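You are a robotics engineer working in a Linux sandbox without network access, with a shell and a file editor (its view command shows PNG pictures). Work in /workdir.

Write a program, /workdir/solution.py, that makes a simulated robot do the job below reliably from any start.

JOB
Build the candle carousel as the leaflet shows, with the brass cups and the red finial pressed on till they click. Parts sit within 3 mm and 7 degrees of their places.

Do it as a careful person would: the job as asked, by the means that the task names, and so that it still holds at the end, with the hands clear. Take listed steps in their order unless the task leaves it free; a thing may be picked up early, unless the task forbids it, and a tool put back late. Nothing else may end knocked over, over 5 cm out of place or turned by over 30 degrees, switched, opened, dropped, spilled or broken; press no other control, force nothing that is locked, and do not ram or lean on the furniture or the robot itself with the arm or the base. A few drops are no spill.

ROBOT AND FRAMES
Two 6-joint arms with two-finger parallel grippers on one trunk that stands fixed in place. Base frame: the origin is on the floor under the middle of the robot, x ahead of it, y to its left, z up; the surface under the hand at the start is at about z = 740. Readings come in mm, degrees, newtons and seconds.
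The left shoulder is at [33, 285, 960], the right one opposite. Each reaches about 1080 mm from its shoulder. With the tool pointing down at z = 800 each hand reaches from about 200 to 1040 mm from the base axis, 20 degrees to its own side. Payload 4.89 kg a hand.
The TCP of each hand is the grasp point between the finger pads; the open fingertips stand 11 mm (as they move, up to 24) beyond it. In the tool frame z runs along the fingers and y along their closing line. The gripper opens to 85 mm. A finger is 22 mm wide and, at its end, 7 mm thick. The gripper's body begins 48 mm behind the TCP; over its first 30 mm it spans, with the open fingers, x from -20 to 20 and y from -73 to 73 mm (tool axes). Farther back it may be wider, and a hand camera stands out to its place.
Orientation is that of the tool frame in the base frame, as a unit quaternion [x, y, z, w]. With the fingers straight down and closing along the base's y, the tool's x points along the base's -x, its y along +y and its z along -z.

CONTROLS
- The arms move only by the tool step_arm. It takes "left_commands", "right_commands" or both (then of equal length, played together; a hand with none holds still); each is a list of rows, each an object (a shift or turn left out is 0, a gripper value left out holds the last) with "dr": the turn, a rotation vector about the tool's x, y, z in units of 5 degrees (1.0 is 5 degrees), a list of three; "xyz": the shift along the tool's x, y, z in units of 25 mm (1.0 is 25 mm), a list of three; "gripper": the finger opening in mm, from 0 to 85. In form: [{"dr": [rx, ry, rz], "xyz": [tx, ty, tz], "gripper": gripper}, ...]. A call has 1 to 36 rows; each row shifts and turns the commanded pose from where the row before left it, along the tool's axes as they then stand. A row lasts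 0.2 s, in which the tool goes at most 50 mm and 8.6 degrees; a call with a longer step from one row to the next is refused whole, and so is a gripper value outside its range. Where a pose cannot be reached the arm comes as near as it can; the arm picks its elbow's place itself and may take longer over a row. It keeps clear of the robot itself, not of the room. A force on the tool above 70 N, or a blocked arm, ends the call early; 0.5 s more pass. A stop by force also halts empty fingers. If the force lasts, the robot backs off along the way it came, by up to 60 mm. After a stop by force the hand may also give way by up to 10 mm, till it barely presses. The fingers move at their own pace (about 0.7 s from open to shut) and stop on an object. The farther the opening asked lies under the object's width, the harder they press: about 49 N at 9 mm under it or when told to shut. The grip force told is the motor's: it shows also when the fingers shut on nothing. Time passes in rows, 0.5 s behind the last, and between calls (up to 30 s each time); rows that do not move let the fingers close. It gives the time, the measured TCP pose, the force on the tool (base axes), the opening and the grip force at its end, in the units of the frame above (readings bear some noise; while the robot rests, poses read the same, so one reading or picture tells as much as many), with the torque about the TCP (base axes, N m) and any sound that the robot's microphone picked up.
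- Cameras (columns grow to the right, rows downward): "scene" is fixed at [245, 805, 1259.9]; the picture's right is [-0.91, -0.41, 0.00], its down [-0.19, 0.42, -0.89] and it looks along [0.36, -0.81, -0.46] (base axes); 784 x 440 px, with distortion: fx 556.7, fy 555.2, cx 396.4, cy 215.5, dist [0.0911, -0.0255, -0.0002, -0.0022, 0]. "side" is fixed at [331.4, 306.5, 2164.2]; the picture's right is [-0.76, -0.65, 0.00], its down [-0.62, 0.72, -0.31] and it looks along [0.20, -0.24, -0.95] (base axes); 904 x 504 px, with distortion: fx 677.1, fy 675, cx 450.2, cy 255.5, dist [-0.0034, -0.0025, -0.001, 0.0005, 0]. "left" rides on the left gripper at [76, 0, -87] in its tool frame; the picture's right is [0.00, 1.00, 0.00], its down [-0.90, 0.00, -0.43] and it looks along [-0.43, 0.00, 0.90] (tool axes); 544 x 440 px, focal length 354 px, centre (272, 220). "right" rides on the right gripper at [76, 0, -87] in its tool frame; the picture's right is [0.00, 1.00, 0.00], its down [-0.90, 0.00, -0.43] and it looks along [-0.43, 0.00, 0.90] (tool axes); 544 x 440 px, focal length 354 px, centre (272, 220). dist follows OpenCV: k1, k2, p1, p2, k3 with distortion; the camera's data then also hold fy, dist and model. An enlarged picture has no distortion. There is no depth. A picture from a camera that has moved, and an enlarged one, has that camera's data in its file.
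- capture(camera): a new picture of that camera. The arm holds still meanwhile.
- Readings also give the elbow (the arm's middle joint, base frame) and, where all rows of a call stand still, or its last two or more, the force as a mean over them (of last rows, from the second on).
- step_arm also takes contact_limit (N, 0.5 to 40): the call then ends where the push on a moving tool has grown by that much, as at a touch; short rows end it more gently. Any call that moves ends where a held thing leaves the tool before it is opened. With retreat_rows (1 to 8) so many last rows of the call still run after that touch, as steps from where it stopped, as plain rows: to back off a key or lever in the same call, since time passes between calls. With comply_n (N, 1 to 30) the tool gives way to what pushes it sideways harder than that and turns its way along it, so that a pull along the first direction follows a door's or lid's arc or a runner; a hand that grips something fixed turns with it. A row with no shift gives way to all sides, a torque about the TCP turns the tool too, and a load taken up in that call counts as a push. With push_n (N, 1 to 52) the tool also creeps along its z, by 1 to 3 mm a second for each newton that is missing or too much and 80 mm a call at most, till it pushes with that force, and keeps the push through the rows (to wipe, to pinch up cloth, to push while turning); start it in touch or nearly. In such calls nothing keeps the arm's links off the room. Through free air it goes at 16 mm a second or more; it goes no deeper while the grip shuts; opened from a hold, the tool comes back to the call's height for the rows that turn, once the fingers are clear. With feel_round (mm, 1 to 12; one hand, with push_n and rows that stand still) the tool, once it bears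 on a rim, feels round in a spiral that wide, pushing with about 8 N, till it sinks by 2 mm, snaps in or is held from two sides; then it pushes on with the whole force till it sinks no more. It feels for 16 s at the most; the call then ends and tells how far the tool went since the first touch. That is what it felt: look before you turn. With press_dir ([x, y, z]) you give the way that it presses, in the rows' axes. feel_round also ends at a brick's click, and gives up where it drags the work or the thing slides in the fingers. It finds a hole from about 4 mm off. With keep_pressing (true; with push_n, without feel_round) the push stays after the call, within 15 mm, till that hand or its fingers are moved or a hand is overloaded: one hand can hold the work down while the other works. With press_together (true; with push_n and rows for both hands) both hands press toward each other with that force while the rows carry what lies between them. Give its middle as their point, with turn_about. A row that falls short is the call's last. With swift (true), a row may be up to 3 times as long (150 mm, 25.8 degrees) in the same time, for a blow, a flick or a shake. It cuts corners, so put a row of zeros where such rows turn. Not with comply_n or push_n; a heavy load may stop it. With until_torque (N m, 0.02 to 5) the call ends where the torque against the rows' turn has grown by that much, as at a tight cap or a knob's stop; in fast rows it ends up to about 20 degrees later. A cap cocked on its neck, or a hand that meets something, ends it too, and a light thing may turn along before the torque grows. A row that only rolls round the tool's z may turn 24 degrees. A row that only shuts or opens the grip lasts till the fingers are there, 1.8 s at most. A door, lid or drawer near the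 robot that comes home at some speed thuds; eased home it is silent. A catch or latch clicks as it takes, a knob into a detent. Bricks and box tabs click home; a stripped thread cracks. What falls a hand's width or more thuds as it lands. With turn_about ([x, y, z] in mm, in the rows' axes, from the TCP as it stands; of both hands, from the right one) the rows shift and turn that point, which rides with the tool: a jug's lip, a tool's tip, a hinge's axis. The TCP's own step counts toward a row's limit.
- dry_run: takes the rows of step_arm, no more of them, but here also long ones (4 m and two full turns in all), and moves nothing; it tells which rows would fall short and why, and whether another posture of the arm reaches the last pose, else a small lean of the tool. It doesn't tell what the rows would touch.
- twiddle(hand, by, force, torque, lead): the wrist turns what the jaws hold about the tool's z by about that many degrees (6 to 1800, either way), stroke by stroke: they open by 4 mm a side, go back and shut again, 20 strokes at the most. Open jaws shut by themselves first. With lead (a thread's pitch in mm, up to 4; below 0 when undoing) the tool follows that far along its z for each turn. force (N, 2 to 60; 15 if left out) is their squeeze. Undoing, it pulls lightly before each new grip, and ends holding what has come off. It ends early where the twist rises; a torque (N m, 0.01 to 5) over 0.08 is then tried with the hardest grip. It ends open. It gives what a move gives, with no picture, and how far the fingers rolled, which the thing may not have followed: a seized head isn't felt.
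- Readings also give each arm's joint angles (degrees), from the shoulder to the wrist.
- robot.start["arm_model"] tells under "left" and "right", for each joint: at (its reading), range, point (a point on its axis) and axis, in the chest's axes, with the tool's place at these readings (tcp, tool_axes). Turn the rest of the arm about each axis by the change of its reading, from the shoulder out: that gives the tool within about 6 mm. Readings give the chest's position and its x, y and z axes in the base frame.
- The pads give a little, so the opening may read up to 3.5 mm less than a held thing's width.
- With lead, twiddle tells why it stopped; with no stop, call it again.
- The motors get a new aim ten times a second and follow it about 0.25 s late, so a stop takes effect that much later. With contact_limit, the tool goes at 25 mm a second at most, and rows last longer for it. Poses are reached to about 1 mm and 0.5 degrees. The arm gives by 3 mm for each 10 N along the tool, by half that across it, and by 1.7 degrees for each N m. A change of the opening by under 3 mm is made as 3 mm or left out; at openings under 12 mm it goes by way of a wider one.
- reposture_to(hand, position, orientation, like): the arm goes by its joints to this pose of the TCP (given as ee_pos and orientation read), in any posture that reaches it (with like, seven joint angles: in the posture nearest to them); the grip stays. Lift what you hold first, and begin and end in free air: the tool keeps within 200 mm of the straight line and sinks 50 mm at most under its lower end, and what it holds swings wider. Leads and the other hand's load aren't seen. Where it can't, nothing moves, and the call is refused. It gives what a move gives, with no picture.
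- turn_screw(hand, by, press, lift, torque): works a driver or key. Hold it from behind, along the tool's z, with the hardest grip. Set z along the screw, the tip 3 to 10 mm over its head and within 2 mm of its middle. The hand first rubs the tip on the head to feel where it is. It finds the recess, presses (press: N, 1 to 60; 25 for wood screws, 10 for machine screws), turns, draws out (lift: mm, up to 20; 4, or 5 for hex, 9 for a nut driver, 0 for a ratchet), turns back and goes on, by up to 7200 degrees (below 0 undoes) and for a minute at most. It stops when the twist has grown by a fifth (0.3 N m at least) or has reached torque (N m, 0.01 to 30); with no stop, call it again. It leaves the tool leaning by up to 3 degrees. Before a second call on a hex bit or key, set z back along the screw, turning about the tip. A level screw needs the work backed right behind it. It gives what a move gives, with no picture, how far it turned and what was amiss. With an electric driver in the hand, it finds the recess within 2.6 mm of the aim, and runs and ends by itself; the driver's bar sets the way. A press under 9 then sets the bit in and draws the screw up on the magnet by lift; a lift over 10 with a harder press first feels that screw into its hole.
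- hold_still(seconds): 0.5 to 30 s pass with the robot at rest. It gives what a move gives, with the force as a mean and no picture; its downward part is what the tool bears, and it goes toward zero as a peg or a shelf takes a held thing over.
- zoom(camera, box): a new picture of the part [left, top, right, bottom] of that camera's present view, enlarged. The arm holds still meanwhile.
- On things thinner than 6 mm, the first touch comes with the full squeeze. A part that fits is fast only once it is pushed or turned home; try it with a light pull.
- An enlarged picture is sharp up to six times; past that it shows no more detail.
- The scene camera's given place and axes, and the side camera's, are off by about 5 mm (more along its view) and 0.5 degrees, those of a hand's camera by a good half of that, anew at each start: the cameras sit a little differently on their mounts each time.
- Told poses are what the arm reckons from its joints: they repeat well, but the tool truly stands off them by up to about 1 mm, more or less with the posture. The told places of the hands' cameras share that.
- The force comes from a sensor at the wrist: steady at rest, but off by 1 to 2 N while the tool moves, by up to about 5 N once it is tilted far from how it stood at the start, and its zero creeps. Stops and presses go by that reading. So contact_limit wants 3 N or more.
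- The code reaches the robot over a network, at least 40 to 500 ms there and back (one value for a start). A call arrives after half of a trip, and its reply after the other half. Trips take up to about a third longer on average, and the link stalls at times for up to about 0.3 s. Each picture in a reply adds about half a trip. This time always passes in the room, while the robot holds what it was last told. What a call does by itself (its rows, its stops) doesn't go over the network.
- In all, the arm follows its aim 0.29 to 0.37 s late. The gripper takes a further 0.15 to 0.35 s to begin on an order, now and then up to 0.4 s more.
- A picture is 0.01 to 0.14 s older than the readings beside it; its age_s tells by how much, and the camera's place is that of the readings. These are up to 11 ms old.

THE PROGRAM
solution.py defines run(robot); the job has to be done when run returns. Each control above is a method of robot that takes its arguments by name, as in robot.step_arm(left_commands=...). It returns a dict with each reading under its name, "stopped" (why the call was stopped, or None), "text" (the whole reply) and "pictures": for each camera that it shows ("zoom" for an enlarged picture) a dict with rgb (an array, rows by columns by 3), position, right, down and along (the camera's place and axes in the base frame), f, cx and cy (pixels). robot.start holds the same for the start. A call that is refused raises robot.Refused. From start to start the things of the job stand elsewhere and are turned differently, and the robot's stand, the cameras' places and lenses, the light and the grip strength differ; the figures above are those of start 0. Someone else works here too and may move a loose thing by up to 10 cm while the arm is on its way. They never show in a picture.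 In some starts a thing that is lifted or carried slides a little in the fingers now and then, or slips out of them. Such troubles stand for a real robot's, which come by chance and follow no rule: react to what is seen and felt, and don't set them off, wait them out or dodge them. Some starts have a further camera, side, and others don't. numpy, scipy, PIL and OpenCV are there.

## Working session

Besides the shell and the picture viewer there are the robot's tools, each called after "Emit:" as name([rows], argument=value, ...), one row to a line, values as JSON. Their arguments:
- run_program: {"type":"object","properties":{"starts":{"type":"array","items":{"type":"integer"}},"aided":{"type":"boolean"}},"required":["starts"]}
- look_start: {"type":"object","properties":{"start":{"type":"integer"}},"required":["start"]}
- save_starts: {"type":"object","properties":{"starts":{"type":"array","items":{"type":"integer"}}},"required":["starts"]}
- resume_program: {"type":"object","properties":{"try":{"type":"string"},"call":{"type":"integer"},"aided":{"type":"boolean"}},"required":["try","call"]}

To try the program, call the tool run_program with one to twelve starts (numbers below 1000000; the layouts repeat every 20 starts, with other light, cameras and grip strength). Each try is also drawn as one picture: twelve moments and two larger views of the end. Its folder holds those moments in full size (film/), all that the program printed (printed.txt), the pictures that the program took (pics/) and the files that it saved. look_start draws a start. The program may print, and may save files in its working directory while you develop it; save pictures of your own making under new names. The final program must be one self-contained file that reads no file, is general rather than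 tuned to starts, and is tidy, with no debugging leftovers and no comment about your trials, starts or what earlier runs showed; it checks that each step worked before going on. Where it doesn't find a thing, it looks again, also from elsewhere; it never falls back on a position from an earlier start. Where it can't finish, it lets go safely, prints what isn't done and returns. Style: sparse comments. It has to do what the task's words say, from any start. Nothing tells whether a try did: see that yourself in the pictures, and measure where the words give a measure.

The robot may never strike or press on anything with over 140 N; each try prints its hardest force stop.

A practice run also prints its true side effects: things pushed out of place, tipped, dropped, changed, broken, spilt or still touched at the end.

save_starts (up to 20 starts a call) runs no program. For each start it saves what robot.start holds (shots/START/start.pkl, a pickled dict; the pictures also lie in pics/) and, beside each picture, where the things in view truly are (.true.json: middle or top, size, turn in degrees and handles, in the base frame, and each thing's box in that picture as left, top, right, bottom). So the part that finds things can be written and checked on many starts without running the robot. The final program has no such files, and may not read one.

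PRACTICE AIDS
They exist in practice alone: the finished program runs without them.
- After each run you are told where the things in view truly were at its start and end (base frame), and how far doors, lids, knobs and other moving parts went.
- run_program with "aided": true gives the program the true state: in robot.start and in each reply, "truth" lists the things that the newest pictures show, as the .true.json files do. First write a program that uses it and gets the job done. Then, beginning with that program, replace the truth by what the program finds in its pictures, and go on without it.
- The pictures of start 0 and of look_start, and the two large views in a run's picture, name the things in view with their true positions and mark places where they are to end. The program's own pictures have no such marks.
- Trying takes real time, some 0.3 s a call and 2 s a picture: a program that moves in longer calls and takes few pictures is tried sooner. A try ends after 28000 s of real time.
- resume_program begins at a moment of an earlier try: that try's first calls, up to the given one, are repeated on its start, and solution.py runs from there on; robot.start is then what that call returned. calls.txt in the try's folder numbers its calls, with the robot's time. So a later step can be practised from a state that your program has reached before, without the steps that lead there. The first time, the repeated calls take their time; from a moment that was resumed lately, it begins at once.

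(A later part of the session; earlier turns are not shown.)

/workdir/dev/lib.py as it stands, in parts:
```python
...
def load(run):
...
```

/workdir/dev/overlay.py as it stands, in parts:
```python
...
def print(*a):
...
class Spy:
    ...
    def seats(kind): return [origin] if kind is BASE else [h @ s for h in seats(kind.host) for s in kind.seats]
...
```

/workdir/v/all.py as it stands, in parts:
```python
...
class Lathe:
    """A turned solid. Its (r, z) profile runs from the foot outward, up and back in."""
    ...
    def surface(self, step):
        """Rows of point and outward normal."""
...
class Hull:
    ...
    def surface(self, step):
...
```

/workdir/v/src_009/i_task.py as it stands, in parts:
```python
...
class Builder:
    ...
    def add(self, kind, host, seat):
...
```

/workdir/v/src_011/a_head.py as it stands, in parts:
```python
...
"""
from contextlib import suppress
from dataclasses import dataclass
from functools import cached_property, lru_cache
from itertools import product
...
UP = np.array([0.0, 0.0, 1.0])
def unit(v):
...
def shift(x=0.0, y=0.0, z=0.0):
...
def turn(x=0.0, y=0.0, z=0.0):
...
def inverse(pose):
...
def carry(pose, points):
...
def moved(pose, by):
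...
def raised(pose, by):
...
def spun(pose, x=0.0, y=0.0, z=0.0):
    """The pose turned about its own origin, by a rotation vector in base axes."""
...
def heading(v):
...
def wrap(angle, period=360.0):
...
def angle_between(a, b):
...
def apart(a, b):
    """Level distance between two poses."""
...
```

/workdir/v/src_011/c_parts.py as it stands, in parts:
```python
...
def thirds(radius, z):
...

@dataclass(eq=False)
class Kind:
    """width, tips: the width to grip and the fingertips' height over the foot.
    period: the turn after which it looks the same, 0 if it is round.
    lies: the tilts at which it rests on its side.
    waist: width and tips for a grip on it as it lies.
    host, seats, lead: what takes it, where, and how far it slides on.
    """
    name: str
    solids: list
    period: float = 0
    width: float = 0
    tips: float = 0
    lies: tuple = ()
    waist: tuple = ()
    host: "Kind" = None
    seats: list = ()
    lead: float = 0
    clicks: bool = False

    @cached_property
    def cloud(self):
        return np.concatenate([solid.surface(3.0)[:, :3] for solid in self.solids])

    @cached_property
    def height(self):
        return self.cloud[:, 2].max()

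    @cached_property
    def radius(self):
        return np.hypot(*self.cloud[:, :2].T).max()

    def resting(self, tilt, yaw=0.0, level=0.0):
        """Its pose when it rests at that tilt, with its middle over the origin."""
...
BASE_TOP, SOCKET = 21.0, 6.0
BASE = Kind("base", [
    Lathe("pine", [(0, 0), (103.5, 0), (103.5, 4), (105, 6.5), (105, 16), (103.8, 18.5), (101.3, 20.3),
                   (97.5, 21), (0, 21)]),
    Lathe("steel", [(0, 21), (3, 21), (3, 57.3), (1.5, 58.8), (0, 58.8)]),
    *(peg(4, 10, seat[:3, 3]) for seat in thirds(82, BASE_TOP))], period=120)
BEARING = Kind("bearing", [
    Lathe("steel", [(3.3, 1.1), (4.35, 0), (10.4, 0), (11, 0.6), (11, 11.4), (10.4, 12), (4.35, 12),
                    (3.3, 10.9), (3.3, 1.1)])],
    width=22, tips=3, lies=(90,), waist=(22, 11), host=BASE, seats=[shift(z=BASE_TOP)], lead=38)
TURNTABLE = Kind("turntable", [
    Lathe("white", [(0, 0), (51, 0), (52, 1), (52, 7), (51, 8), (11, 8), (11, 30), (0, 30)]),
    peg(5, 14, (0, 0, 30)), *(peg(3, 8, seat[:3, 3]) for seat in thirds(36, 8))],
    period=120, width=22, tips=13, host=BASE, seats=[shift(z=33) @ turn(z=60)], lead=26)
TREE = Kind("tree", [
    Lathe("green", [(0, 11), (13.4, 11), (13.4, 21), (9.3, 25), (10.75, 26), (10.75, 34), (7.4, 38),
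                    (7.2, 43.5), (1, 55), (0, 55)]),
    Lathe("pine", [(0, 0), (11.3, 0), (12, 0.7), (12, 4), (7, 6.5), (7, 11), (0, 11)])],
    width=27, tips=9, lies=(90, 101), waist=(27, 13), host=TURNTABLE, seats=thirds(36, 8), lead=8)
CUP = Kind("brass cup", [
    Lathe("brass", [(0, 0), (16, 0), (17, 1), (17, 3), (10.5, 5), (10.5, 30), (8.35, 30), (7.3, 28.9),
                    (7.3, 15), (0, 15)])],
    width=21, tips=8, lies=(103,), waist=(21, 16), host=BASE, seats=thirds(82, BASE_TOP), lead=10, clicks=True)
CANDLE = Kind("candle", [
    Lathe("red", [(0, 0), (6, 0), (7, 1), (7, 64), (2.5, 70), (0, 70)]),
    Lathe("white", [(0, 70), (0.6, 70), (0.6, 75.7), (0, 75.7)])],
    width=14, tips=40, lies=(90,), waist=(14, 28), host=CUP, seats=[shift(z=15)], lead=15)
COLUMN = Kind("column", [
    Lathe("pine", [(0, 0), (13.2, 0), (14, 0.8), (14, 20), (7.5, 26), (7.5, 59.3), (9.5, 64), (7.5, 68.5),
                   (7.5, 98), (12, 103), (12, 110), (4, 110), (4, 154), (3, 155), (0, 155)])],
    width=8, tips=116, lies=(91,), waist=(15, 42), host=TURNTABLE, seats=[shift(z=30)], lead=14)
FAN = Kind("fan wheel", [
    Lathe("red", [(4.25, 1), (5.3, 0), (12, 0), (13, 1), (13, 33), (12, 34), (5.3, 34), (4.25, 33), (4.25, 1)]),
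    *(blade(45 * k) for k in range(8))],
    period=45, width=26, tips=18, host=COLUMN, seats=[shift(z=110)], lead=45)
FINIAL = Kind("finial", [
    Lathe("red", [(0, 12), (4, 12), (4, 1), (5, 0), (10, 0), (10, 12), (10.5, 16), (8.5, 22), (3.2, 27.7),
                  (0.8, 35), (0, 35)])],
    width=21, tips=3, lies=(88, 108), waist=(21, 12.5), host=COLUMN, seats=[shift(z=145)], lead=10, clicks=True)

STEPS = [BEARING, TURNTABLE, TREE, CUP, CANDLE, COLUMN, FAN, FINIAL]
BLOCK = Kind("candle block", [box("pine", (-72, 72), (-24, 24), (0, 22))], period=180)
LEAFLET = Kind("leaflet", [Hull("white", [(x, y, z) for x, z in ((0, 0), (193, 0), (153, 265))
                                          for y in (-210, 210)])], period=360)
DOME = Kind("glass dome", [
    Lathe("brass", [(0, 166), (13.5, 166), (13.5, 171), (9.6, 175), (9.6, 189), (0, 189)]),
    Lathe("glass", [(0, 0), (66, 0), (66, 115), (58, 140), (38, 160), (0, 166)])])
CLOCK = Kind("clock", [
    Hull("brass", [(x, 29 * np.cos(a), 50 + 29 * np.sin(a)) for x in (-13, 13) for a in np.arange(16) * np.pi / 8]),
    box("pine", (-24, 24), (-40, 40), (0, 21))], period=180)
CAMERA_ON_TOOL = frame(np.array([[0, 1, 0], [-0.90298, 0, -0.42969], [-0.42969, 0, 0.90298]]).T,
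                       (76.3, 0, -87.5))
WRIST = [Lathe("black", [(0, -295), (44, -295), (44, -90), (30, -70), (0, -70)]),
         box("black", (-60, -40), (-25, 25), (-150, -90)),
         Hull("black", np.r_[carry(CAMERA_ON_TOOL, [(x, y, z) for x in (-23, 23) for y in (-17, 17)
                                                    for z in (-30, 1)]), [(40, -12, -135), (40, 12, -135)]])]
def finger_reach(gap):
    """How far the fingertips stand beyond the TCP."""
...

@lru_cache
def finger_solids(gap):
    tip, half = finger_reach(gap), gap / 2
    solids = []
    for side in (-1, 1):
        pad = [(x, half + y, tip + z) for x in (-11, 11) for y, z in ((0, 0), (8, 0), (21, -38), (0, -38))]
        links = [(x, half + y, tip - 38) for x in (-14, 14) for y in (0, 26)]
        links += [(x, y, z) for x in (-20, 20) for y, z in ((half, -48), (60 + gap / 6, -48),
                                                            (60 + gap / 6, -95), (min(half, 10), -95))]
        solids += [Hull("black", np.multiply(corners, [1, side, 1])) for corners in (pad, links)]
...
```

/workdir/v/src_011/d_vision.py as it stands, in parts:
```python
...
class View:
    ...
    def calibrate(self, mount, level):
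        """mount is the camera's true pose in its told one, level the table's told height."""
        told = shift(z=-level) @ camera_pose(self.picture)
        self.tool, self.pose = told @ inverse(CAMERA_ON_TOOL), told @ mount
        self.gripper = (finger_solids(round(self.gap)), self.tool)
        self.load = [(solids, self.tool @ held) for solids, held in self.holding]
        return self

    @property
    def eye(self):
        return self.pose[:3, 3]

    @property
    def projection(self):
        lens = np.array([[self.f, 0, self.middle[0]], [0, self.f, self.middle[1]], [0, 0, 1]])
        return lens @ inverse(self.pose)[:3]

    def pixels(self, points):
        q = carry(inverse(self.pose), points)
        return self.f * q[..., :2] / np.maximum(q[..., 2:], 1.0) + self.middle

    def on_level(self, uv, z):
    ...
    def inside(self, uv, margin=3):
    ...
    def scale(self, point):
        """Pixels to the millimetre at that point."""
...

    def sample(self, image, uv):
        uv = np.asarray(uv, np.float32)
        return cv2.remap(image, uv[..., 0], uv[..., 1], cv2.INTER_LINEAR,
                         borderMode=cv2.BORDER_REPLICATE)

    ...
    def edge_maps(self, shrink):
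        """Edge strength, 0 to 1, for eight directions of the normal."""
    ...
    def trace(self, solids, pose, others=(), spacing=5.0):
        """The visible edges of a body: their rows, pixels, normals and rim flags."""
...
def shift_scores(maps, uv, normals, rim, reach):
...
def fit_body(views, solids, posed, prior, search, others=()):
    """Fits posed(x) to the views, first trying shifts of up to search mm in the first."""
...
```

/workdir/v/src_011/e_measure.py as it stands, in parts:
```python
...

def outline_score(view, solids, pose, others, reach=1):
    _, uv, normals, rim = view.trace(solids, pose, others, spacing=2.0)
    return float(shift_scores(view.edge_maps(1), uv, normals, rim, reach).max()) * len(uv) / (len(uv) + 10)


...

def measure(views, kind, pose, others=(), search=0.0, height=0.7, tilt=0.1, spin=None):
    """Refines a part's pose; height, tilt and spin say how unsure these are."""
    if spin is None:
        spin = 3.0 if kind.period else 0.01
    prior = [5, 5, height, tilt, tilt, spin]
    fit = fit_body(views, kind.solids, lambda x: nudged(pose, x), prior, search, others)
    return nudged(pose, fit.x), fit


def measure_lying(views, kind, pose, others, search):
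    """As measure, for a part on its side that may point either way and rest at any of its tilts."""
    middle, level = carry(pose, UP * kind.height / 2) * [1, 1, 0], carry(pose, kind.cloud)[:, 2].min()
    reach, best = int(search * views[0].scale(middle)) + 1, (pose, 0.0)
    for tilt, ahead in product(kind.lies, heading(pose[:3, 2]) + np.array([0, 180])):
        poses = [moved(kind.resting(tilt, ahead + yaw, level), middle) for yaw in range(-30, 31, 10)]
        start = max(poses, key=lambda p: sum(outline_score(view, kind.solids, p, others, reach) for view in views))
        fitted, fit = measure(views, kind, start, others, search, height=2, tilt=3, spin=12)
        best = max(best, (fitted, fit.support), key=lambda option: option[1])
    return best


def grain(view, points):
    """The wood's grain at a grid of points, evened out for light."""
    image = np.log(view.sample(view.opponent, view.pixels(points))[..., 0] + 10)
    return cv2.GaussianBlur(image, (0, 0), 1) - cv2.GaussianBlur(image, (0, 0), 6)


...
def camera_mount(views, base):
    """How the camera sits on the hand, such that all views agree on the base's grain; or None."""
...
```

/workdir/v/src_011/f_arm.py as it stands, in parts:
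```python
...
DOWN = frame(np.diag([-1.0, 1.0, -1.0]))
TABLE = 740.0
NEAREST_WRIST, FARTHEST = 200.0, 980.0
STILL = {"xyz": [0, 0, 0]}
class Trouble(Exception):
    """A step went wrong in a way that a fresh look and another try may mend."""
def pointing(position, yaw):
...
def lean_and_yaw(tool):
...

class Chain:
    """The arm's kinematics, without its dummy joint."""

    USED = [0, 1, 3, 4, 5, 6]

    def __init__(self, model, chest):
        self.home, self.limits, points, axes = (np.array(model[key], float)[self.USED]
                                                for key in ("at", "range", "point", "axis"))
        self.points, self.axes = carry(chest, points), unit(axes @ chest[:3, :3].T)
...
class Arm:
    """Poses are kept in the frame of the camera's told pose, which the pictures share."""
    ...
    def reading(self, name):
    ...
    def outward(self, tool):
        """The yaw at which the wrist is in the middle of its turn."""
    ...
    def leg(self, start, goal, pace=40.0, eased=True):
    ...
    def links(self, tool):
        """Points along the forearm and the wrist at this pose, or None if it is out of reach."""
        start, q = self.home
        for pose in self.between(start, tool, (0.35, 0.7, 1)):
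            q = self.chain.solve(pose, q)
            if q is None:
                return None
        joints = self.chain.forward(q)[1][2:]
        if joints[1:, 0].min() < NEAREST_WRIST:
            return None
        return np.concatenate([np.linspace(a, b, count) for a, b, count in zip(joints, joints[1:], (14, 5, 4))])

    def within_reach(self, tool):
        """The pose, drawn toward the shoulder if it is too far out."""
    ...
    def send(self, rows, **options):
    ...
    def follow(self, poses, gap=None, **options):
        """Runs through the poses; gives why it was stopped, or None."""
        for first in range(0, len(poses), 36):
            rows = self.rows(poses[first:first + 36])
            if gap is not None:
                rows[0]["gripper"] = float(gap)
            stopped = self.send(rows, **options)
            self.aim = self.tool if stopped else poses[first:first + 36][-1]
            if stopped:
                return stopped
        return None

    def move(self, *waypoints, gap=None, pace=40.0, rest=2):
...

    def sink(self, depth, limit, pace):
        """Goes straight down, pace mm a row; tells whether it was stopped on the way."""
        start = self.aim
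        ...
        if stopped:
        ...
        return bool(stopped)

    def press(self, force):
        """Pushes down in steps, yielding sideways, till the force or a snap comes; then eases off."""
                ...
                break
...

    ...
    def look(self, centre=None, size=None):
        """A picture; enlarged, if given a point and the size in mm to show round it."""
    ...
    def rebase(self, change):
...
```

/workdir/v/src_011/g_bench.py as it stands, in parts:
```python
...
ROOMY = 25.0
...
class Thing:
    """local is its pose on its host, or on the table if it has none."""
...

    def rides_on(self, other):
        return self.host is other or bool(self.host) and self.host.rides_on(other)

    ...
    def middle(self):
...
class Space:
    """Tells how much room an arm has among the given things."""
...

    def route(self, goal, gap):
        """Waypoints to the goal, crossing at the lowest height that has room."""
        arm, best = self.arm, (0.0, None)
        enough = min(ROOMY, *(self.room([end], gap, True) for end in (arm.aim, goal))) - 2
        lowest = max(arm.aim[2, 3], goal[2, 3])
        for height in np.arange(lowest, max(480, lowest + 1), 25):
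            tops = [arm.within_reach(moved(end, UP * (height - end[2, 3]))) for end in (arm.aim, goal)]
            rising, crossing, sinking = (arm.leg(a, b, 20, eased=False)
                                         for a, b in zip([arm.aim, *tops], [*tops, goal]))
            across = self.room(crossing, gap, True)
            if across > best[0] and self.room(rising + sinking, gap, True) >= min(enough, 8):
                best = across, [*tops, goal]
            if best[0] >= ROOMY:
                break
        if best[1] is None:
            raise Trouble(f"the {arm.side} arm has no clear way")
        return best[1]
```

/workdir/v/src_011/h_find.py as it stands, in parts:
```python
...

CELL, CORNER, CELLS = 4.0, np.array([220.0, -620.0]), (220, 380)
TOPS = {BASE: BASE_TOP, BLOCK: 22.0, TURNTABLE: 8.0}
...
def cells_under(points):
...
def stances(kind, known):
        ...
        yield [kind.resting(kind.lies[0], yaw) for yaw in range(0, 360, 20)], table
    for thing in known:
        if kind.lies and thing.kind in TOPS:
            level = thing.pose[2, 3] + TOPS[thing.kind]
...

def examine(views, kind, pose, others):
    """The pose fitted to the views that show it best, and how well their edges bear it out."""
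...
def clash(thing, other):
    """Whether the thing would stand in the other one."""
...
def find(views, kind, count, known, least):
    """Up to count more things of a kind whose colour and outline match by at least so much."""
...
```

```bash
cd /workdir && python3 - <<'EOF'
import re
def sub(path, old, new, count=1):
    s=open(path).read(); assert s.count(old)>=1, (path, old); open(path,'w').write(s.replace(old,new,count))
def between(path, a, b, new):
    s=open(path).read(); i=s.index(a); j=s.index(b,i) if b else len(s); open(path,'w').write(s[:i]+new+s[j:])

sub('src/a_head.py','from contextlib import suppress\nfrom dataclasses import dataclass\n','from collections import Counter\nfrom contextlib import suppress\nfrom dataclasses import dataclass, replace\n')

p='src/c_parts.py'
between(p,'@dataclass(eq=False)\nclass Kind:','    @cached_property\n    def height', '''@dataclass(eq=False)
class Kind:
    """period: the turn after which it looks the same, 0 if it is round.
    tips: the fingertips' height over its foot for a grip from the top.
    lies, waists: the tilts at which it rests on its side, and where to grip it then.
    host, seats, lead: what takes it, where, and how far it slides on.
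    """
    name: str
    solids: list
    period: float = 0
    tips: float = 0
    lies: tuple = ()
    waists: tuple = ()
    host: "Kind" = None
    seats: list = ()
    lead: float = 0
    clicks: bool = False

    @cached_property
    def cloud(self):
        return np.concatenate([solid.surface(3.0)[:, :3] for solid in self.solids])

    @cached_property
    def marks(self):
        """The solids off its axis, which show how it is turned."""
        return [solid for solid in self.solids if np.hypot(*solid.centre[:2]) > 10]

    @cached_property
    def core(self):
        return Kind(self.name, [solid for solid in self.solids if solid not in self.marks])

''')
for old,new in [
 ('width=22, tips=3, lies=(90,), waist=(22, 11), ','tips=3, lies=(90,), waists=(11, 6), '),
 ('period=120, width=22, tips=13','period=120, tips=13'),
 ('width=27, tips=9, lies=(90, 101), waist=(27, 13), ','tips=9, lies=(90, 102), waists=(13, 22), '),
 ('width=21, tips=8, lies=(103,), waist=(21, 16), ','tips=8, lies=(103,), waists=(21, 4), '),
 ('width=14, tips=40, lies=(90,), waist=(14, 28), ','tips=40, lies=(90,), waists=(28, 50, 12), '),
 ('width=8, tips=116, lies=(91,), waist=(15, 42), ','tips=116, lies=(91,), waists=(42, 84, 132), '),
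 ('period=45, width=26, tips=18','period=45, tips=18'),
 ('width=21, tips=3, lies=(88, 108), waist=(21, 12.5), ','tips=3, lies=(88, 108), waists=(12.5,), ')]: sub(p,old,new)
between(p,'@lru_cache\ndef hand_cloud',None,'''@lru_cache
def hand_cloud(gap):
    fingers = finger_solids(gap)
    edges = [np.linspace(a, b, 10) for pad in fingers[::2] for a, b, *_ in pad.edges]
    skins = [solid.surface(5.0) for solid in fingers] + [solid.surface(12.0) for solid in WRIST]
    return np.concatenate(edges + [skin[:, :3] for skin in skins])


''')

p='src/e_measure.py'
between(p,'def outline_score','def measure(', '''def outline_scores(view, solids, pose, others, reach=1):
    """How well an outline lies on the picture's edges at each shift, on pixels of about a millimetre or more."""
    shrink = view.coarseness(carry(pose, solids[0].centre))
    _, uv, normals, rim = view.trace(solids, pose, others, spacing=2.0 * shrink)
    scores = shift_scores(view.edge_maps(shrink), (uv + 0.5) / shrink - 0.5, normals, rim, reach)
    return scores * len(uv) / (len(uv) + 10)


def best_turn(views, kind, pose, others=()):
    """The pose turned about its own axis so that its marks match the pictures."""
    def match(twist):
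        score = sum(outline_scores(view, kind.marks, pose @ turn(z=twist), others).max() for view in views)
        return score * (1 - abs(twist) / 1000)

    return pose @ turn(z=max(np.arange(-kind.period / 2, kind.period / 2, 150 / kind.radius), key=match))


''')
sub(p,"start = max(poses, key=lambda p: sum(outline_score(view, kind.solids, p, others, reach) for view in views))",
      "start = max(poses, key=lambda p: sum(outline_scores(view, kind.solids, p, others, reach).max()\n                                             for view in views))")
sub(p,"def grain(",'''def measure_anyhow(views, kind, places, others):
    """Likely poses of a part that may lean any way and whose middle is at one of the places."""
    centre, core, starts = places.mean(0), kind.core, []
    steps = [np.round((view.pixels(places) - view.pixels(centre)) / view.coarseness(centre)).astype(int)
             for view in views]
    count = int(np.clip(core.height * 5, 150, 600))
    for index in range(count):
        axis = turn(z=137.5 * index) @ turn(y=np.degrees(np.arccos(1 - (2 * index + 1) / count)))
        pose, total = shift(*centre) @ axis @ shift(z=-core.height / 2), 0
        for view, step in zip(views, steps):
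            reach = np.abs(step).max()
            total = total + outline_scores(view, core.solids, pose, [], reach)[tuple(step.T[::-1] + reach)]
        starts.append((total.max(), moved(pose, places[total.argmax()] - centre)))
    for _, pose in sorted(starts, key=lambda start: -start[0])[:10]:
        for _ in range(2):
            pose, _ = measure(views, core, pose, others, height=4, tilt=8, spin=8)
        if kind.period:
            pose, _ = measure(views, kind, best_turn(views, kind, pose, others), others, height=2, tilt=2)
        yield pose


def grain(''')
sub('src/d_vision.py','    def sample(self, image, uv):','''    def coarseness(self, point):
        return max(1, round(self.scale(point)))

    def sample(self, image, uv):''')

p='src/f_arm.py'
sub(p,'NEAREST_WRIST, FARTHEST = 200.0, 980.0','NEAREST_WRIST, RIGHTMOST_WRIST, FARTHEST = 170.0, -560.0, 980.0')
sub(p,'if joints[1:, 0].min() < NEAREST_WRIST:','if joints[1:, 0].min() < NEAREST_WRIST or joints[:, 1].min() < RIGHTMOST_WRIST:')
sub(p,'''            self.aim = self.tool if stopped else poses[first:first + 36][-1]
''','''            self.aim = self.tool if stopped else poses[first:first + 36][-1]
            if self.load and self.emptied:
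                raise Trouble(f"the {self.load.kind.name} has slipped out")
''')
sub(p,'''    @property
    def force(self):''','''    @property
    def emptied(self):
        return self.gap < self.width - 5

    @property
    def force(self):''')
between(p,'    def sink(','    def press(','''    def feel(self, goal, limit, pace):
        """Goes straight to the goal, pace mm a row; tells whether it was stopped on the way."""
        start = self.aim
        stopped = self.follow(self.leg(start, goal, pace, eased=False), contact_limit=limit)
        if stopped:
            way = unit((goal - start)[:3, 3])
            self.aim = moved(start, way * (way @ (self.aim - start)[:3, 3]))
        return bool(stopped)

    def sink(self, depth, limit, pace):
        return self.feel(raised(self.aim, -depth), limit, pace)

''')

p='src/g_bench.py'
between(p,'    def rides_on','    @property\n    def pose','')
between(p,'    @property\n    def upright','    @property\n    def middle','''    @property
    def tilt(self):
        return angle_between(self.pose[:3, 2], UP)

''')
between(p,'    def route(',None,'''    def route(self, goal, gap):
        """Waypoints to the goal, crossing at the lowest height that has room, if need be with the tool plumb."""
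        arm, best = self.arm, (0.0, None)
        enough = min(ROOMY, *(self.room([end], gap, True) for end in (arm.aim, goal))) - 2
        lowest = max(arm.aim[2, 3], goal[2, 3])
        for ends in ((arm.aim, goal), (plumb(arm.aim), plumb(goal))):
            for height in np.arange(lowest, max(480, lowest + 1), 25):
                tops = [arm.within_reach(raised(end, height - end[2, 3])) for end in ends]
                rising, crossing, sinking = (arm.leg(a, b, 20, eased=False)
                                             for a, b in zip([arm.aim, *tops], [*tops, goal]))
                across = self.room(crossing, gap, True)
                if across > best[0] and self.room(rising + sinking, gap, True) >= max(min(enough, 8), 0):
                    best = across, [*tops, goal]
                if best[0] >= ROOMY:
                    return best[1]
        if best[1] is None:
            raise Trouble(f"the {arm.side} arm has no clear way")
        return best[1]
''')
sub('src/f_arm.py','class Chain:','''def plumb(tool):
    return pointing(tool[:3, 3], lean_and_yaw(tool)[1])


class Chain:''')

p='src/h_find.py'
sub(p,'np.array([220.0, -620.0]), (220, 380)','np.array([140.0, -520.0]), (240, 355)')
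between(p,'    for thing in known:\n        if kind.lies and thing.kind in TOPS','def examine','''    for thing in (thing for thing in known if kind.host and thing.kind in TOPS):
        level = thing.pose[2, 3] + TOPS[thing.kind]
        area = cells_under(carry(thing.pose, thing.kind.solids[0].corners))
        yield [shift(z=level + up) for up in range(0, 200 if thing.kind is BASE else 1, 10)], area
        if kind.lies:
            yield [kind.resting(kind.lies[0], yaw, level) for yaw in range(0, 360, 20)], area


''')
open('src/i_grips.py','w').write('''

# ---------------------------------------------------------------- grips

@dataclass
class Grip:
    """local is the tool's pose in the thing's frame, gap the opening to come with."""
    arm: Arm
    thing: Thing
    local: np.ndarray
    width: float
    gap: float

    @property
    def tool(self):
        return self.thing.pose @ self.local


def hover(thing, tool, least=15):
    """The pose, drawn upward along its pads, at which the hand clears the thing."""
    way = unit(UP - tool[2, 1] * tool[:3, 1])
    lowest = carry(tool, hand_cloud(30))[:, 2].min()
    return moved(tool, way * (thing.cloud[:, 2].max() + least - lowest) / way[2])


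def pinch(thing, tips):
    """The tool's pose and the width with the fingertips there; None if the pads get no firm hold."""
    x, y, z = carry(inverse(tips) @ thing.pose, thing.kind.core.cloud).T
    near, firm = y[(np.abs(x) < 13) & (z < 2)], y[(np.abs(x) < 8) & (z < -2) & (z > -36)]
    if not len(firm) or np.ptp(near) > min(np.ptp(firm) + 1.5, 79):
        return None
    return tips @ shift(y=(near.max() + near.min()) / 2, z=-finger_reach(np.ptp(near))), np.ptp(near)


def grips(thing):
    """Sets of what pinch gives, the best set first. Pitch is the tool's angle to the thing's axis."""
    kind, floor = thing.kind, thing.cloud[:, 2].min()
    along = turn(z=heading(thing.pose[:3, 2]))
    pose = thing.pose if kind.period else shift(*thing.pose[:3, 3]) @ along @ turn(y=thing.tilt)
    rolls = np.arange(22.5, 360, 45) if kind is FAN else np.arange(0, 360, 15)

    def pitched(heights, pitches):
        return [pose @ shift(z=height) @ turn(z=roll) @ turn(y=pitch) @ DOWN
                for height, pitch, roll in product(heights, pitches, rolls)]

    def lowered(poses):
        return [raised(tips, max(floor + 2.5 + 11 * abs(tips[2, 0]) - tips[2, 3], -4))
                for tips in poses if abs(tips[2, 1]) < 0.05]

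    ends = [shift(*thing.middle) @ along @ turn(z=yaw) @ turn(y=lean) @ DOWN
            for yaw in (-90, 90) for lean in (-20, 0, 20) if 70 < thing.tilt < 115]
    for poses in (*(pitched([kind.tips + pitch / 5], {pitch, -pitch}) for pitch in (0, 15, 30)),
                  lowered(pitched(kind.waists[:1], (52, 58))),  # these can stand it up, camera on top
                  lowered(pitched(kind.waists, np.outer((55, 70, 85, 100, 115, 135), (1, -1)).ravel())),
                  lowered(pitched(kind.waists, (-155, 155, 180)) + ends)):
        found = [pinch(thing, tips) for tips in poses if tips[2, 2] < -0.63 and abs(tips[2, 1]) < 0.6]
        if any(found):
            yield [grip for grip in found if grip]
''')
import os; os.rename('src/i_task.py','src/j_task.py')
EOF
cat > src/j_task.py <<'EOF'


# ---------------------------------------------------------------- the job

OPENING, SQUEEZE, PUSH = 16.0, 10.0, 55.0
SEEN, SURE = 0.45, 0.7
SETBACKS, MOST_STEPS = 12, 120
CONTENTS = {LEAFLET: 2, BASE: 1, FAN: 1, TURNTABLE: 1, CLOCK: 1, BLOCK: 1, CANDLE: 3, TREE: 3, CUP: 3,
            FINIAL: 1, COLUMN: 1, BEARING: 1, DOME: 1}
SURVEY = {"left": [(560, 130), (790, 130), (790, 420), (560, 420)], "right": [(560, -200), (790, -200)]}
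SURVEY_SHIFTS = np.array([(0, 0), (-40, 60), (-150, -20), (30, -60), (-100, -130), (-200, 90)])


def viewpoint(point, distance, yaw, lean=0.0):
    """The tool's pose from which the camera has the point in the middle of its picture."""
    tool = turn(z=yaw) @ turn(y=lean) @ DOWN
    return moved(tool, point - carry(tool @ CAMERA_ON_TOOL, (0, 0, distance)))


def extent(kind):
    return max(2 * kind.radius, 0.8 * kind.height) + 45


def sits(kind, pose, seat):
    miss = inverse(seat) @ pose
    twist = wrap(heading(miss[:3, 0]), kind.period) if kind.period else 0
    return np.linalg.norm(miss[:3, 3]) < 2.8 and angle_between(miss[:3, 2], UP) < 5 and abs(twist) < 5


class Bench:
    """The arms, and what is known of the things on the table."""

    def __init__(self, robot):
        self.robot, self.arms = robot, [Arm(robot, side) for side in ("left", "right")]
        self.things, self.busy, self.views = [], list(self.arms), []
        self.surveys, self.setbacks, self.sought = 0, 0, set()

    def every(self, kind):
        return [thing for thing in self.things if thing.kind is kind]

    def fitted(self, *kinds):
        return [thing for thing in self.things if thing.host and thing.kind in (kinds or STEPS)]

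    def bodies(self, *without):
        return [(thing.kind.solids, thing.pose) for thing in self.things if thing not in without]

    def space(self, arm, *without):
        return Space(arm, [thing for thing in self.things if thing not in without])

    def forget(self, things):
        self.things = [thing for thing in self.things if thing not in things]

    @property
    def base(self):
        if not self.every(BASE):
            raise Trouble("the base is not in sight")
        return self.every(BASE)[0]

    # ------------------------------------------------------------ getting about

    def go(self, arm, goal, gap=None):
        route = self.space(arm).route(goal, max(arm.gap, gap or 0))
        arm.move(*route, gap=gap, pace=25 if arm.load else 40)

    def park(self, arm):
        side = np.sign(arm.chain.points[0, 1])
        self.go(arm, pointing((380, 35 + side * 515, 360), side * 20))
        self.busy.remove(arm)

    def use(self, arm):
        for other in [other for other in self.busy if other is not arm]:
            self.park(other)
        self.busy = [arm]
        return arm

    def handiest(self, point):
        return min(self.arms, key=lambda arm: np.linalg.norm(point - arm.chain.points[0]) - 80 * (arm in self.busy))

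    def step_aside(self, arm, tool, gap=None):
        """Goes above and beside a pose, for a view from another angle."""
        space = self.space(arm)
        poses = [arm.within_reach(raised(tool, up) @ shift(y=y)) for up in (40, 80, 130, 0) for y in (-55, 55)]
        self.go(arm, max(poses, key=lambda pose: min(space.room([pose], gap or arm.gap, True), 18)), gap)

    def circle(self, arm, point, size, stations, count):
        """Up to count views of a point, from those stations (distance, yaw, lean) that have room."""
        views, space, ahead = [], self.space(arm), arm.outward(shift(*point))
        for distance, yaw, lean in stations:
            poses = (viewpoint(point, distance + more, ahead + yaw + twist, lean)
                     for more in (0, 50, -30, 120) for twist in (0, -25, 25))
            pose = next((pose for pose in poses if space.room([pose], 85) >= ROOMY), None)
            if pose is not None and len(views) < count:
                self.go(arm, pose, 85)
                views.append(arm.look(point, size))
        return views

    def look_round(self, point, size, distance, lean):
        stations = [(distance, yaw, tilt) for tilt in (lean, lean + 20) for yaw in (-100, 0, 100, 155, -155)]
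        return self.circle(self.use(self.handiest(point)), point, size, stations, 3)

    # ------------------------------------------------------------ looking

    def survey(self):
        """Looks over the table from above, each time from other places."""
        aside = SURVEY_SHIFTS[self.surveys % len(SURVEY_SHIFTS)]
        self.surveys, self.views, self.sought = self.surveys + 1, [], set()
        for arm in sorted(self.arms, key=lambda arm: arm not in self.busy):
            self.use(arm)
            for spot in SURVEY[arm.side] + aside:
                self.go(arm, arm.within_reach(viewpoint(np.r_[spot, 0], 485, 0, 15)), 85)
                self.views.append(arm.look())
        self.recognise()

    def recognise(self):
        """Lists anew what the last survey shows; what has been fitted stays with the base."""
        views = [view.calibrate(view.arm.mount, view.arm.level) for view in self.views]
        known = []
        for kind, count in CONTENTS.items():
            count -= len(self.fitted(kind))
            found = find(views, kind, count, known, 0.3 if kind.host else 0.15) if count else []
            if kind is BASE and self.every(BASE):
                base = self.base
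                if found and apart(found[0].pose, base.pose) > 8:
                    base.pose = moved(base.pose, (found[0].pose - base.pose)[:3, 3] * [1, 1, 0])
                    self.orient([view for view in views if view.inside(view.pixels(base.middle), 30)], base)
                found = [base] + self.fitted()
            known += found
        self.things = known

    def orient(self, views, disc):
        """Refines the pose of the base or the turntable by its pegs and what stands on them."""
        riders = [thing for thing in self.fitted(TREE, CUP) if thing.host is disc]
        solids = [Lathe(solid.colour, solid.profile, thing.local[:3, 3])
                  for thing in riders for solid in thing.kind.solids]
        shape = replace(disc.kind, solids=disc.kind.solids + solids, period=360 if riders else 120)
        others = self.bodies(disc, *riders) + [body for view in views for body in view.load]
        if views:
            pose, _ = measure(views, shape.core, disc.pose, others, search=6, height=0.1)
            pose, fit = measure(views, shape, best_turn(views, shape, pose, others), others, height=0.1)
            if fit.support > SEEN:
                disc.pose = pose

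    def inspect(self, arm, thing, earlier=(), **unsure):
        """Looks at a thing from where the arm is and refines its pose; gives the view."""
        view = arm.look(thing.middle, extent(thing.kind))
        pose, fit = measure([view, *earlier], thing.kind, thing.pose, self.bodies(thing) + view.load, **unsure)
        if fit.support < SEEN:
            raise Trouble(f"the {thing.kind.name} is not where it was")
        thing.pose = pose
        return view

    def study(self, thing, known):
        """Looks at a supposed part from three sides and finds how it lies; tells whether it is there."""
        kind, others = thing.kind, [(other.kind.solids, other.pose) for other in known]
        views = self.look_round(thing.middle, extent(kind) + 100, 230, 0)
        places = thing.middle + np.mgrid[-28:29:2, -28:29:2, -28:29:2].reshape(3, -1).T
        for other in known:
            places = places[(np.linalg.norm(places - other.middle, axis=1) > 14) & (places[:, 2] > 4)]

        def support(pose):
            if any(clash(Thing(kind, pose), other) for other in known) or carry(pose, kind.cloud)[:, 2].min() < -4:
                return 0.0
            fits = [measure([view], kind, pose, others, height=0.1)[1] for view in views]
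            return sum(fit.support * fit.count for fit in fits) / (sum(fit.count for fit in fits) + 20)

        if len(views) < 2:
            return False
        poses = [measure(views, kind, thing.pose, others, search=8, height=3, tilt=3, spin=8)[0]]
        if support(poses[0]) < SURE:
            poses += measure_anyhow(views, kind, places, others)
        thing.pose = max(poses, key=support)
        return support(thing.pose) > SEEN

    def seek(self, kind):
        """Studies the likeliest places of the survey till all loose parts of a kind are made sure of."""
        self.sought.add(kind)
        known = [thing for thing in self.things if thing.host or thing.kind is not kind]
        missing = CONTENTS[kind] - len(self.fitted(kind))
        supposed = find(self.views, kind, missing + 3, known, 0.1)
        self.things = known + supposed
        for thing in supposed:
            if missing and self.study(thing, known):
                known, missing = known + [thing], missing - 1
        self.things = known

    def review(self):
        """Looks round the carousel; gives the parts that most views don't show in their places."""
        votes, top = Counter(), max(thing.cloud[:, 2].max() for thing in self.fitted())
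        for view in self.look_round(carry(self.base.pose, UP * top / 2), 220 + top / 3, 260 + top / 2, -15):
            for disc in [self.base] + self.fitted(TURNTABLE):
                self.orient([view], disc)
            for thing in self.fitted(TREE, CANDLE, COLUMN, FAN):
                seat = thing.host.pose @ thing.kind.seats[thing.seat]
                pose, fit = measure([view], thing.kind, seat, self.bodies(thing), search=2, height=0.2, tilt=1)
                if fit.count > 25:
                    votes[thing] += 1 if fit.support > SEEN and sits(thing.kind, pose, seat) else -1
        return [thing for thing, vote in votes.items() if vote < 0]

    def calibrate(self, arm):
        """Feels the base's height, then finds how the camera sits from several views of it."""
        self.use(arm)
        base = self.base
        ahead = arm.outward(base.pose)
        self.go(arm, arm.within_reach(viewpoint(carry(base.pose, UP * BASE_TOP), 300, ahead)), 85)
        self.inspect(arm, base, search=20, height=5)
        base.pose = raised(base.pose, -base.pose[2, 3])
        top = carry(base.pose, UP * BASE_TOP)

        spots = [carry(base.pose @ turn(z=60) @ seat, UP * finger_reach(0)) for seat in thirds(52, BASE_TOP)]
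        spot = min(spots, key=lambda spot: np.linalg.norm(spot - arm.chain.points[0]))
        touch = pointing(spot, ahead + wrap(heading(spot - top) - ahead, 180))
        self.go(arm, raised(touch, 20), 0)
        if not arm.sink(35, 4, 2):
            raise Trouble("the base's top wasn't felt")
        arm.press(3)
        rise = (arm.tool - touch)[2, 3]
        arm.level += rise
        arm.rebase(-rise * UP)
        arm.move(raised(arm.aim, 50), rest=0)

        stations = (400, 0, 0), (260, 0, 0), (260, -115, 0), (260, 115, 0), (330, 0, -22), (330, 0, 22)
        views = self.circle(arm, top, 235, stations, 6)
        mount = camera_mount(views, base.pose) if len(views) >= 4 else None
        pose, fit = measure(views, BASE, base.pose, self.bodies(base), search=8, height=0.01)
        if mount is None or fit.support < 0.6:
            raise Trouble("the views of the base don't agree")
        arm.mount, base.pose = mount, pose

    def check_hold(self, arm):
        """Looks how the load sits in the fingers; a slide straight down is the likeliest change."""
        kind, held = arm.load.kind, arm.held
        view = arm.look(carry(arm.tool @ held, UP * kind.height / 2), extent(kind))

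        def attempt(prior, tilt=0):
            def slid(x):
                return shift(x[0], x[3], x[1]) @ turn(y=tilt + x[2]) @ held

            fit = fit_body([view], kind.solids, lambda x: view.tool @ slid(x), prior, 10, self.bodies())
            return fit.support - 0.06 * (prior[0] > 1) - abs(tilt) / 300, slid(fit.x)

        attempts = [attempt([0.2, 5, 0.2, 0.3]), attempt([3, 4, 4, 0.3])]
        if max(support for support, _ in attempts) < 0.6:
            attempts += [attempt([3, 4, 4, 0.3], tilt) for tilt in range(-32, 33, 8) if tilt]
        support, held = max(attempts, key=lambda attempt: attempt[0])
        if support < SEEN:
            raise Trouble(f"the {kind.name} is askew in the fingers")
        change, arm.held = np.linalg.norm(carry(held, kind.cloud) - carry(arm.held, kind.cloud), axis=1), held
        return change.max() > 1.2


class Builder(Bench):
    def __init__(self, robot):
        super().__init__(robot)
        self.uncalibrated, self.area = self.arms[::-1], None
        self.lost, self.reviewed = True, False

    # ------------------------------------------------------------ taking up and putting down

    def choose(self, things, goal):
        """The grip on one of the things that leaves the most room."""
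        for opening in (OPENING, 7):
            options = []
            for arm, thing in product(self.arms, things):
                delivers = arm.links(pointing(goal[:3, 3] + 100 * UP, arm.outward(goal))) is not None
                space, far = self.space(arm, thing), np.linalg.norm((thing.pose[:3, 3] - arm.chain.points[0])[:2])
                for rank, pinches in enumerate(grips(thing)):
                    before = len(options)
                    for tool, width in pinches:
                        gap = min(round(width + opening), 85)
                        room = space.room(arm.between(tool, hover(thing, tool), (0, 0.25, 0.6, 1)), gap)
                        cost = 12 * rank + 30 * (not delivers) + far / 100 + arm.twist(tool) / 60
                        if room > 0.5 + opening / 8:
                            options.append((min(room, 15) - cost, Grip(arm, thing, inverse(thing.pose) @ tool, width, gap)))
                    if len(options) > before:
                        break
            for _, grip in sorted(options, key=lambda option: -option[0])[:8]:
                with suppress(Trouble):
                    self.space(grip.arm).route(hover(grip.thing, grip.tool), grip.gap)
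                    return grip
        raise Trouble(f"there is no room to grip the {things[0].kind.name}")

    def take(self, grip):
        arm, thing = self.use(grip.arm), grip.thing
        name, unsure = thing.kind.name, dict(tilt=1.5, spin=8) if thing.tilt > 3 else {}
        self.step_aside(arm, hover(thing, grip.tool), grip.gap)
        view = self.inspect(arm, thing, search=14, height=3, **unsure)
        self.go(arm, hover(thing, grip.tool))
        self.inspect(arm, thing, [view], search=6, height=3, **unsure)
        arm.move(hover(thing, grip.tool), rest=0)
        if arm.feel(grip.tool, 5, 5):
            raise Trouble(f"the fingers met something at the {name}")
        arm.grip(grip.width - SQUEEZE)
        if not max(grip.width - 8, 4) < arm.gap < grip.width + 3:
            raise Trouble(f"the {name} is not between the fingers")
        if arm.gap < grip.width - 2:
            arm.grip(arm.gap - SQUEEZE)
        with suppress(Trouble):
            self.inspect(arm, thing, search=4, **unsure)
        self.things.remove(thing)
        thing.local, thing.host = thing.pose, None
        arm.load, arm.held, arm.width = thing, inverse(arm.tool) @ thing.pose, arm.gap
        return arm

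    def let_go(self, arm):
        thing, arm.load = arm.load, None
        thing.pose = arm.tool @ arm.held
        self.things.append(thing)
        arm.grip(arm.width + OPENING)
        arm.move(hover(thing, arm.aim), pace=12)

    def resting_places(self, arm):
        """Tool poses that put the load on a free spot, as upright as the grip allows; the best first."""
        kind, space = arm.load.kind, self.space(arm)
        for tilt in (0, *kind.lies[:1], 180):
            rolls = (kind.resting(tilt) @ turn(z=roll) for roll in range(360 if tilt in kind.lies else 1))
            stance, options = min(rolls, key=lambda pose: (pose @ inverse(arm.held))[2, 2]), []
            for spot in self.area if (stance @ inverse(arm.held))[2, 2] < -0.4 else ():
                free = space.distance([spot + 20 * UP], 230) - (kind.height / 2 if tilt else kind.radius)
                reach = max(np.linalg.norm((spot - other.chain.points[0])[:2]) for other in self.arms)
                for yaw in range(0, 360, 30) if free > 30 else ():
                    tool = shift(*spot) @ turn(z=yaw) @ stance @ inverse(arm.held)
                    cost = apart(tool, arm.aim) / 30 + max(reach - 800, 0) / 10 + arm.twist(tool) / 30
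                    options.append((min(free, 130) / 4 - cost, tool))
            for _, tool in sorted(options, key=lambda option: -option[0])[:200]:
                regrips = [pose for pose, _ in next(grips(Thing(kind, tool @ arm.held)), [])[:1]] if tilt else []
                if space.room([raised(pose, up) for pose in [tool] + regrips for up in (3, 50)], arm.width + OPENING) > 12:
                    yield tool

    def set_down(self, arm):
        tool = next(self.resting_places(arm), arm.load.pose @ inverse(arm.held))
        place = tool @ arm.held
        self.go(arm, raised(tool, 15))
        with suppress(Trouble):
            if self.check_hold(arm):
                arm.move(raised(place @ inverse(arm.held), 15))
        if arm.load:
            arm.sink(25, 4, 1.2)
            self.let_go(arm)

    # ------------------------------------------------------------ fitting

    def lookout(self, arm, tool):
        """A pose above the given one from which the camera sees past the load."""
        kind = arm.load.kind
        return arm.within_reach(raised(tool, max(kind.lead + 60, 110 - kind.tips))
                                @ shift(x=-40 if kind.radius < 30 else -55))

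    def best_seat(self, arm, host, seat):
        """The seat turned so that the hand has the most room; None if this grip won't do."""
        kind, space = arm.load.kind, self.space(arm)

        def worth(seat):
            tool = host.pose @ seat @ inverse(arm.held)
            room = min(space.room([raised(tool, up) for up in (0, 30, 60)], arm.width + OPENING),
                       2 * space.room([self.lookout(arm, tool)], arm.width, True))
            return min(room, 15) - arm.twist(tool) / 40 if room > 2 else -np.inf

        best = max((seat @ turn(z=yaw) for yaw in np.arange(0, 360, kind.period or 15)), key=worth)
        return best if arm.held[2, 2] < -0.99 and worth(best) > -np.inf else None

    def insert(self, arm, host, seat):
        """Slides the load onto its seat, trying a little aside where it stands on the rim."""
        kind = arm.load.kind

        def goal():
            return host.pose @ seat @ inverse(arm.held)

        self.go(arm, self.lookout(arm, goal()))
        self.inspect(arm, self.base, search=10, height=0.2)
        if host is not self.base:
            view = self.inspect(arm, host, search=4, height=0.2)
            if kind is TREE:
                self.orient([view], host)
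        self.check_hold(arm)
        for aside in ((0, 0), (2, 0), (-2, 0), (0, 1.5), (0, -1.5), (4, 0), (-4, 0)):
            self.go(arm, raised(goal(), kind.lead + 8) @ shift(*aside))
            if self.check_hold(arm):
                arm.move(raised(goal(), kind.lead + 8) @ shift(*aside))
            arm.snapped = False
            arm.sink(kind.lead + 11, 4, 1.5)
            arm.press(8)
            if arm.snapped or (arm.tool - goal())[2, 3] < min(kind.lead - 4, 6):
                if kind.clicks:
                    arm.press(PUSH)
                return
            arm.move(raised(goal(), kind.lead + 8) @ shift(*aside), pace=5, rest=0)
        raise Trouble(f"the {kind.name} does not go on")

    def press_home(self, arm, thing):
        """Presses on the top of a part with the fingers nearly shut."""
        top, space = carry(thing.pose, UP * (thing.kind.height + finger_reach(12) + 6)), self.space(arm, thing)
        tools = [pointing(top, arm.outward(thing.pose) + wrap(yaw)) for yaw in range(0, 360, 15)]
        self.go(arm, max(tools, key=lambda tool: min(space.room([raised(tool, -18)], 12), 15) - arm.twist(tool) / 40), 12)
        if arm.sink(24, 4, 1.5):
            arm.press(PUSH)
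        arm.move(hover(thing, arm.aim), pace=8)
        if not arm.snapped:
            raise Trouble(f"the {thing.kind.name} does not click")

    def confirm(self, arm, thing, seat):
        """Looks whether a part that was just let go sits in its place, if need be twice."""
        for again in (False, True):
            if again:
                self.step_aside(arm, arm.aim)
            thing.pose = seat
            with suppress(Trouble):
                self.inspect(arm, thing, search=5, height=0.2, tilt=1)
                if sits(thing.kind, thing.pose, seat):
                    return
        raise Trouble(f"the {thing.kind.name} does not sit in its place")

    def fill(self, things, host, index):
        """Takes one of the things up and fits it, or else puts it down for a better grip."""
        grip = self.choose(things, host.pose)
        arm, thing, kind = self.take(grip), grip.thing, grip.thing.kind
        arm.move(raised(arm.aim, 25), pace=8, rest=0)
        seat = None if index is None else self.best_seat(arm, host, kind.seats[index])
        if seat is None:
            return self.set_down(arm)
        self.insert(arm, host, seat)
        if arm.snapped:
            thing.host, thing.seat = host, index
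        self.let_go(arm)
        if not arm.snapped:
            self.confirm(arm, thing, host.pose @ kind.seats[index])
            if kind.clicks:
                self.press_home(arm, thing)
        thing.local, thing.host, thing.seat = kind.seats[index], host, index
        self.setbacks, self.reviewed = 0, False

    def align(self, turntable, twist):
        """Turns the turntable by one of its trees."""
        grip = self.choose(self.fitted(TREE), turntable.pose)
        arm, tree, steps = self.take(grip), grip.thing, np.linspace(0, np.clip(twist, -25, 25), 8)
        arm.move(*(turntable.pose @ turn(z=step) @ inverse(turntable.pose) @ arm.aim for step in steps))
        turntable.pose = spun(turntable.pose, z=steps[-1])
        self.let_go(arm)
        tree.local, tree.host = TREE.seats[tree.seat], turntable

    def put_right(self):
        """Reviews the work. Whatever is out of place counts as loose, with what would bar the way to it."""
        astray, turntable = self.review(), self.fitted(TURNTABLE)[0]
        twist = -wrap(heading((inverse(TURNTABLE.seats[0]) @ turntable.local)[:3, 0]), 120)
        twisted = len(self.fitted(TREE)) == 3 and abs(twist) > (5 if self.fitted(COLUMN) else 2 + self.setbacks / 2)
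        if twisted or any(thing.kind is not FAN for thing in astray):
            astray += self.fitted(COLUMN, FAN)
        if astray:
            self.forget(astray)
            raise Trouble("out of place or in the way: " + ", ".join(thing.kind.name for thing in astray))
        if twisted:
            self.align(turntable, twist)
        self.reviewed = not twisted

    # ------------------------------------------------------------ keeping on

    def clear(self):
        """Frees the hands and lifts them out of the work."""
        for arm in self.busy:
            arm.send([STILL] * 3)
            if arm.emptied:
                arm.load = None
            if not arm.load and arm.gap > 2 and arm.reading("finger_force") > 5:
                arm.grip(arm.gap + OPENING)
            if arm.aim[2, 3] < 300:
                arm.move(arm.within_reach(raised(arm.aim, 50)), pace=10, rest=0)
            if arm.load:
                self.set_down(arm)

    def mark_area(self):
        """Spots among the laid-out parts, where the table is known to be bare."""
        parts = [thing for thing in self.things if thing.kind.host] + [self.base]
        planes = ConvexHull(np.concatenate([thing.cloud[::9, :2] for thing in parts])).equations
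        grid = np.mgrid[380:800:30, -400:420:30, 0:1].reshape(3, -1).T
        self.area = grid[(grid[:, :2] @ planes[:, :2].T + planes[:, 2]).max(1) < 25]

    def vacancy(self):
        """The kind, host and seat that come next in the leaflet."""
        for kind in STEPS:
            hosts = [self.base] if kind.host is BASE else self.fitted(kind.host)
            for host, index in product(hosts, range(len(kind.seats))):
                if not any(thing.host is host and thing.seat == index for thing in self.fitted(kind)):
                    return kind, host, index

    def next_step(self):
        if self.lost:
            self.clear()
            self.survey()
            self.lost = False
        if self.uncalibrated:
            self.calibrate(self.uncalibrated[0])
            self.uncalibrated, self.setbacks = self.uncalibrated[1:], 0
            return
        if self.area is None:
            self.recognise()
            self.mark_area()
        kind, host, index = self.vacancy()
        loose = [thing for thing in self.things if thing.kind.host and not thing.host]
        strays = [thing for thing in loose if np.linalg.norm(thing.middle[:2] - self.base.pose[:2, 3]) < BASE.radius]
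        first = max(strays, key=lambda thing: thing.middle[2]).kind if strays else kind
        things = [thing for thing in strays or loose if thing.kind is first]
        if self.setbacks and first not in self.sought:
            self.seek(first)
        elif not strays and not self.reviewed and self.fitted(TURNTABLE) and (self.setbacks or kind in (COLUMN, FINIAL)):
            self.put_right()
        elif not things:
            raise Trouble(f"no loose {kind.name} is in sight")
        else:
            self.fill(things, host, index if first is kind else None)

    def build(self):
        """Works through the steps, with a fresh look after each trouble."""
        for _ in range(MOST_STEPS):
            if self.fitted(FINIAL) or self.setbacks > SETBACKS:
                break
            try:
                self.next_step()
            except (Trouble, self.robot.Refused) as trouble:
                print(f"Looking again: {trouble}")
                self.lost, self.reviewed, self.setbacks = True, False, self.setbacks + 1

    def finish(self):
        with suppress(Trouble, self.robot.Refused):
            self.clear()
            if self.fitted(FINIAL):
                self.forget(self.review())
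            self.park(self.busy[0])
        for kind in STEPS:
            missing = CONTENTS[kind] - len(self.fitted(kind))
            if missing:
                print(f"Not in place: {missing} x {kind.name}")


def run(robot):
    builder = Builder(robot)
    builder.build()
    builder.finish()
EOF
./mk.sh final
```

```text
1712 solution.py
```

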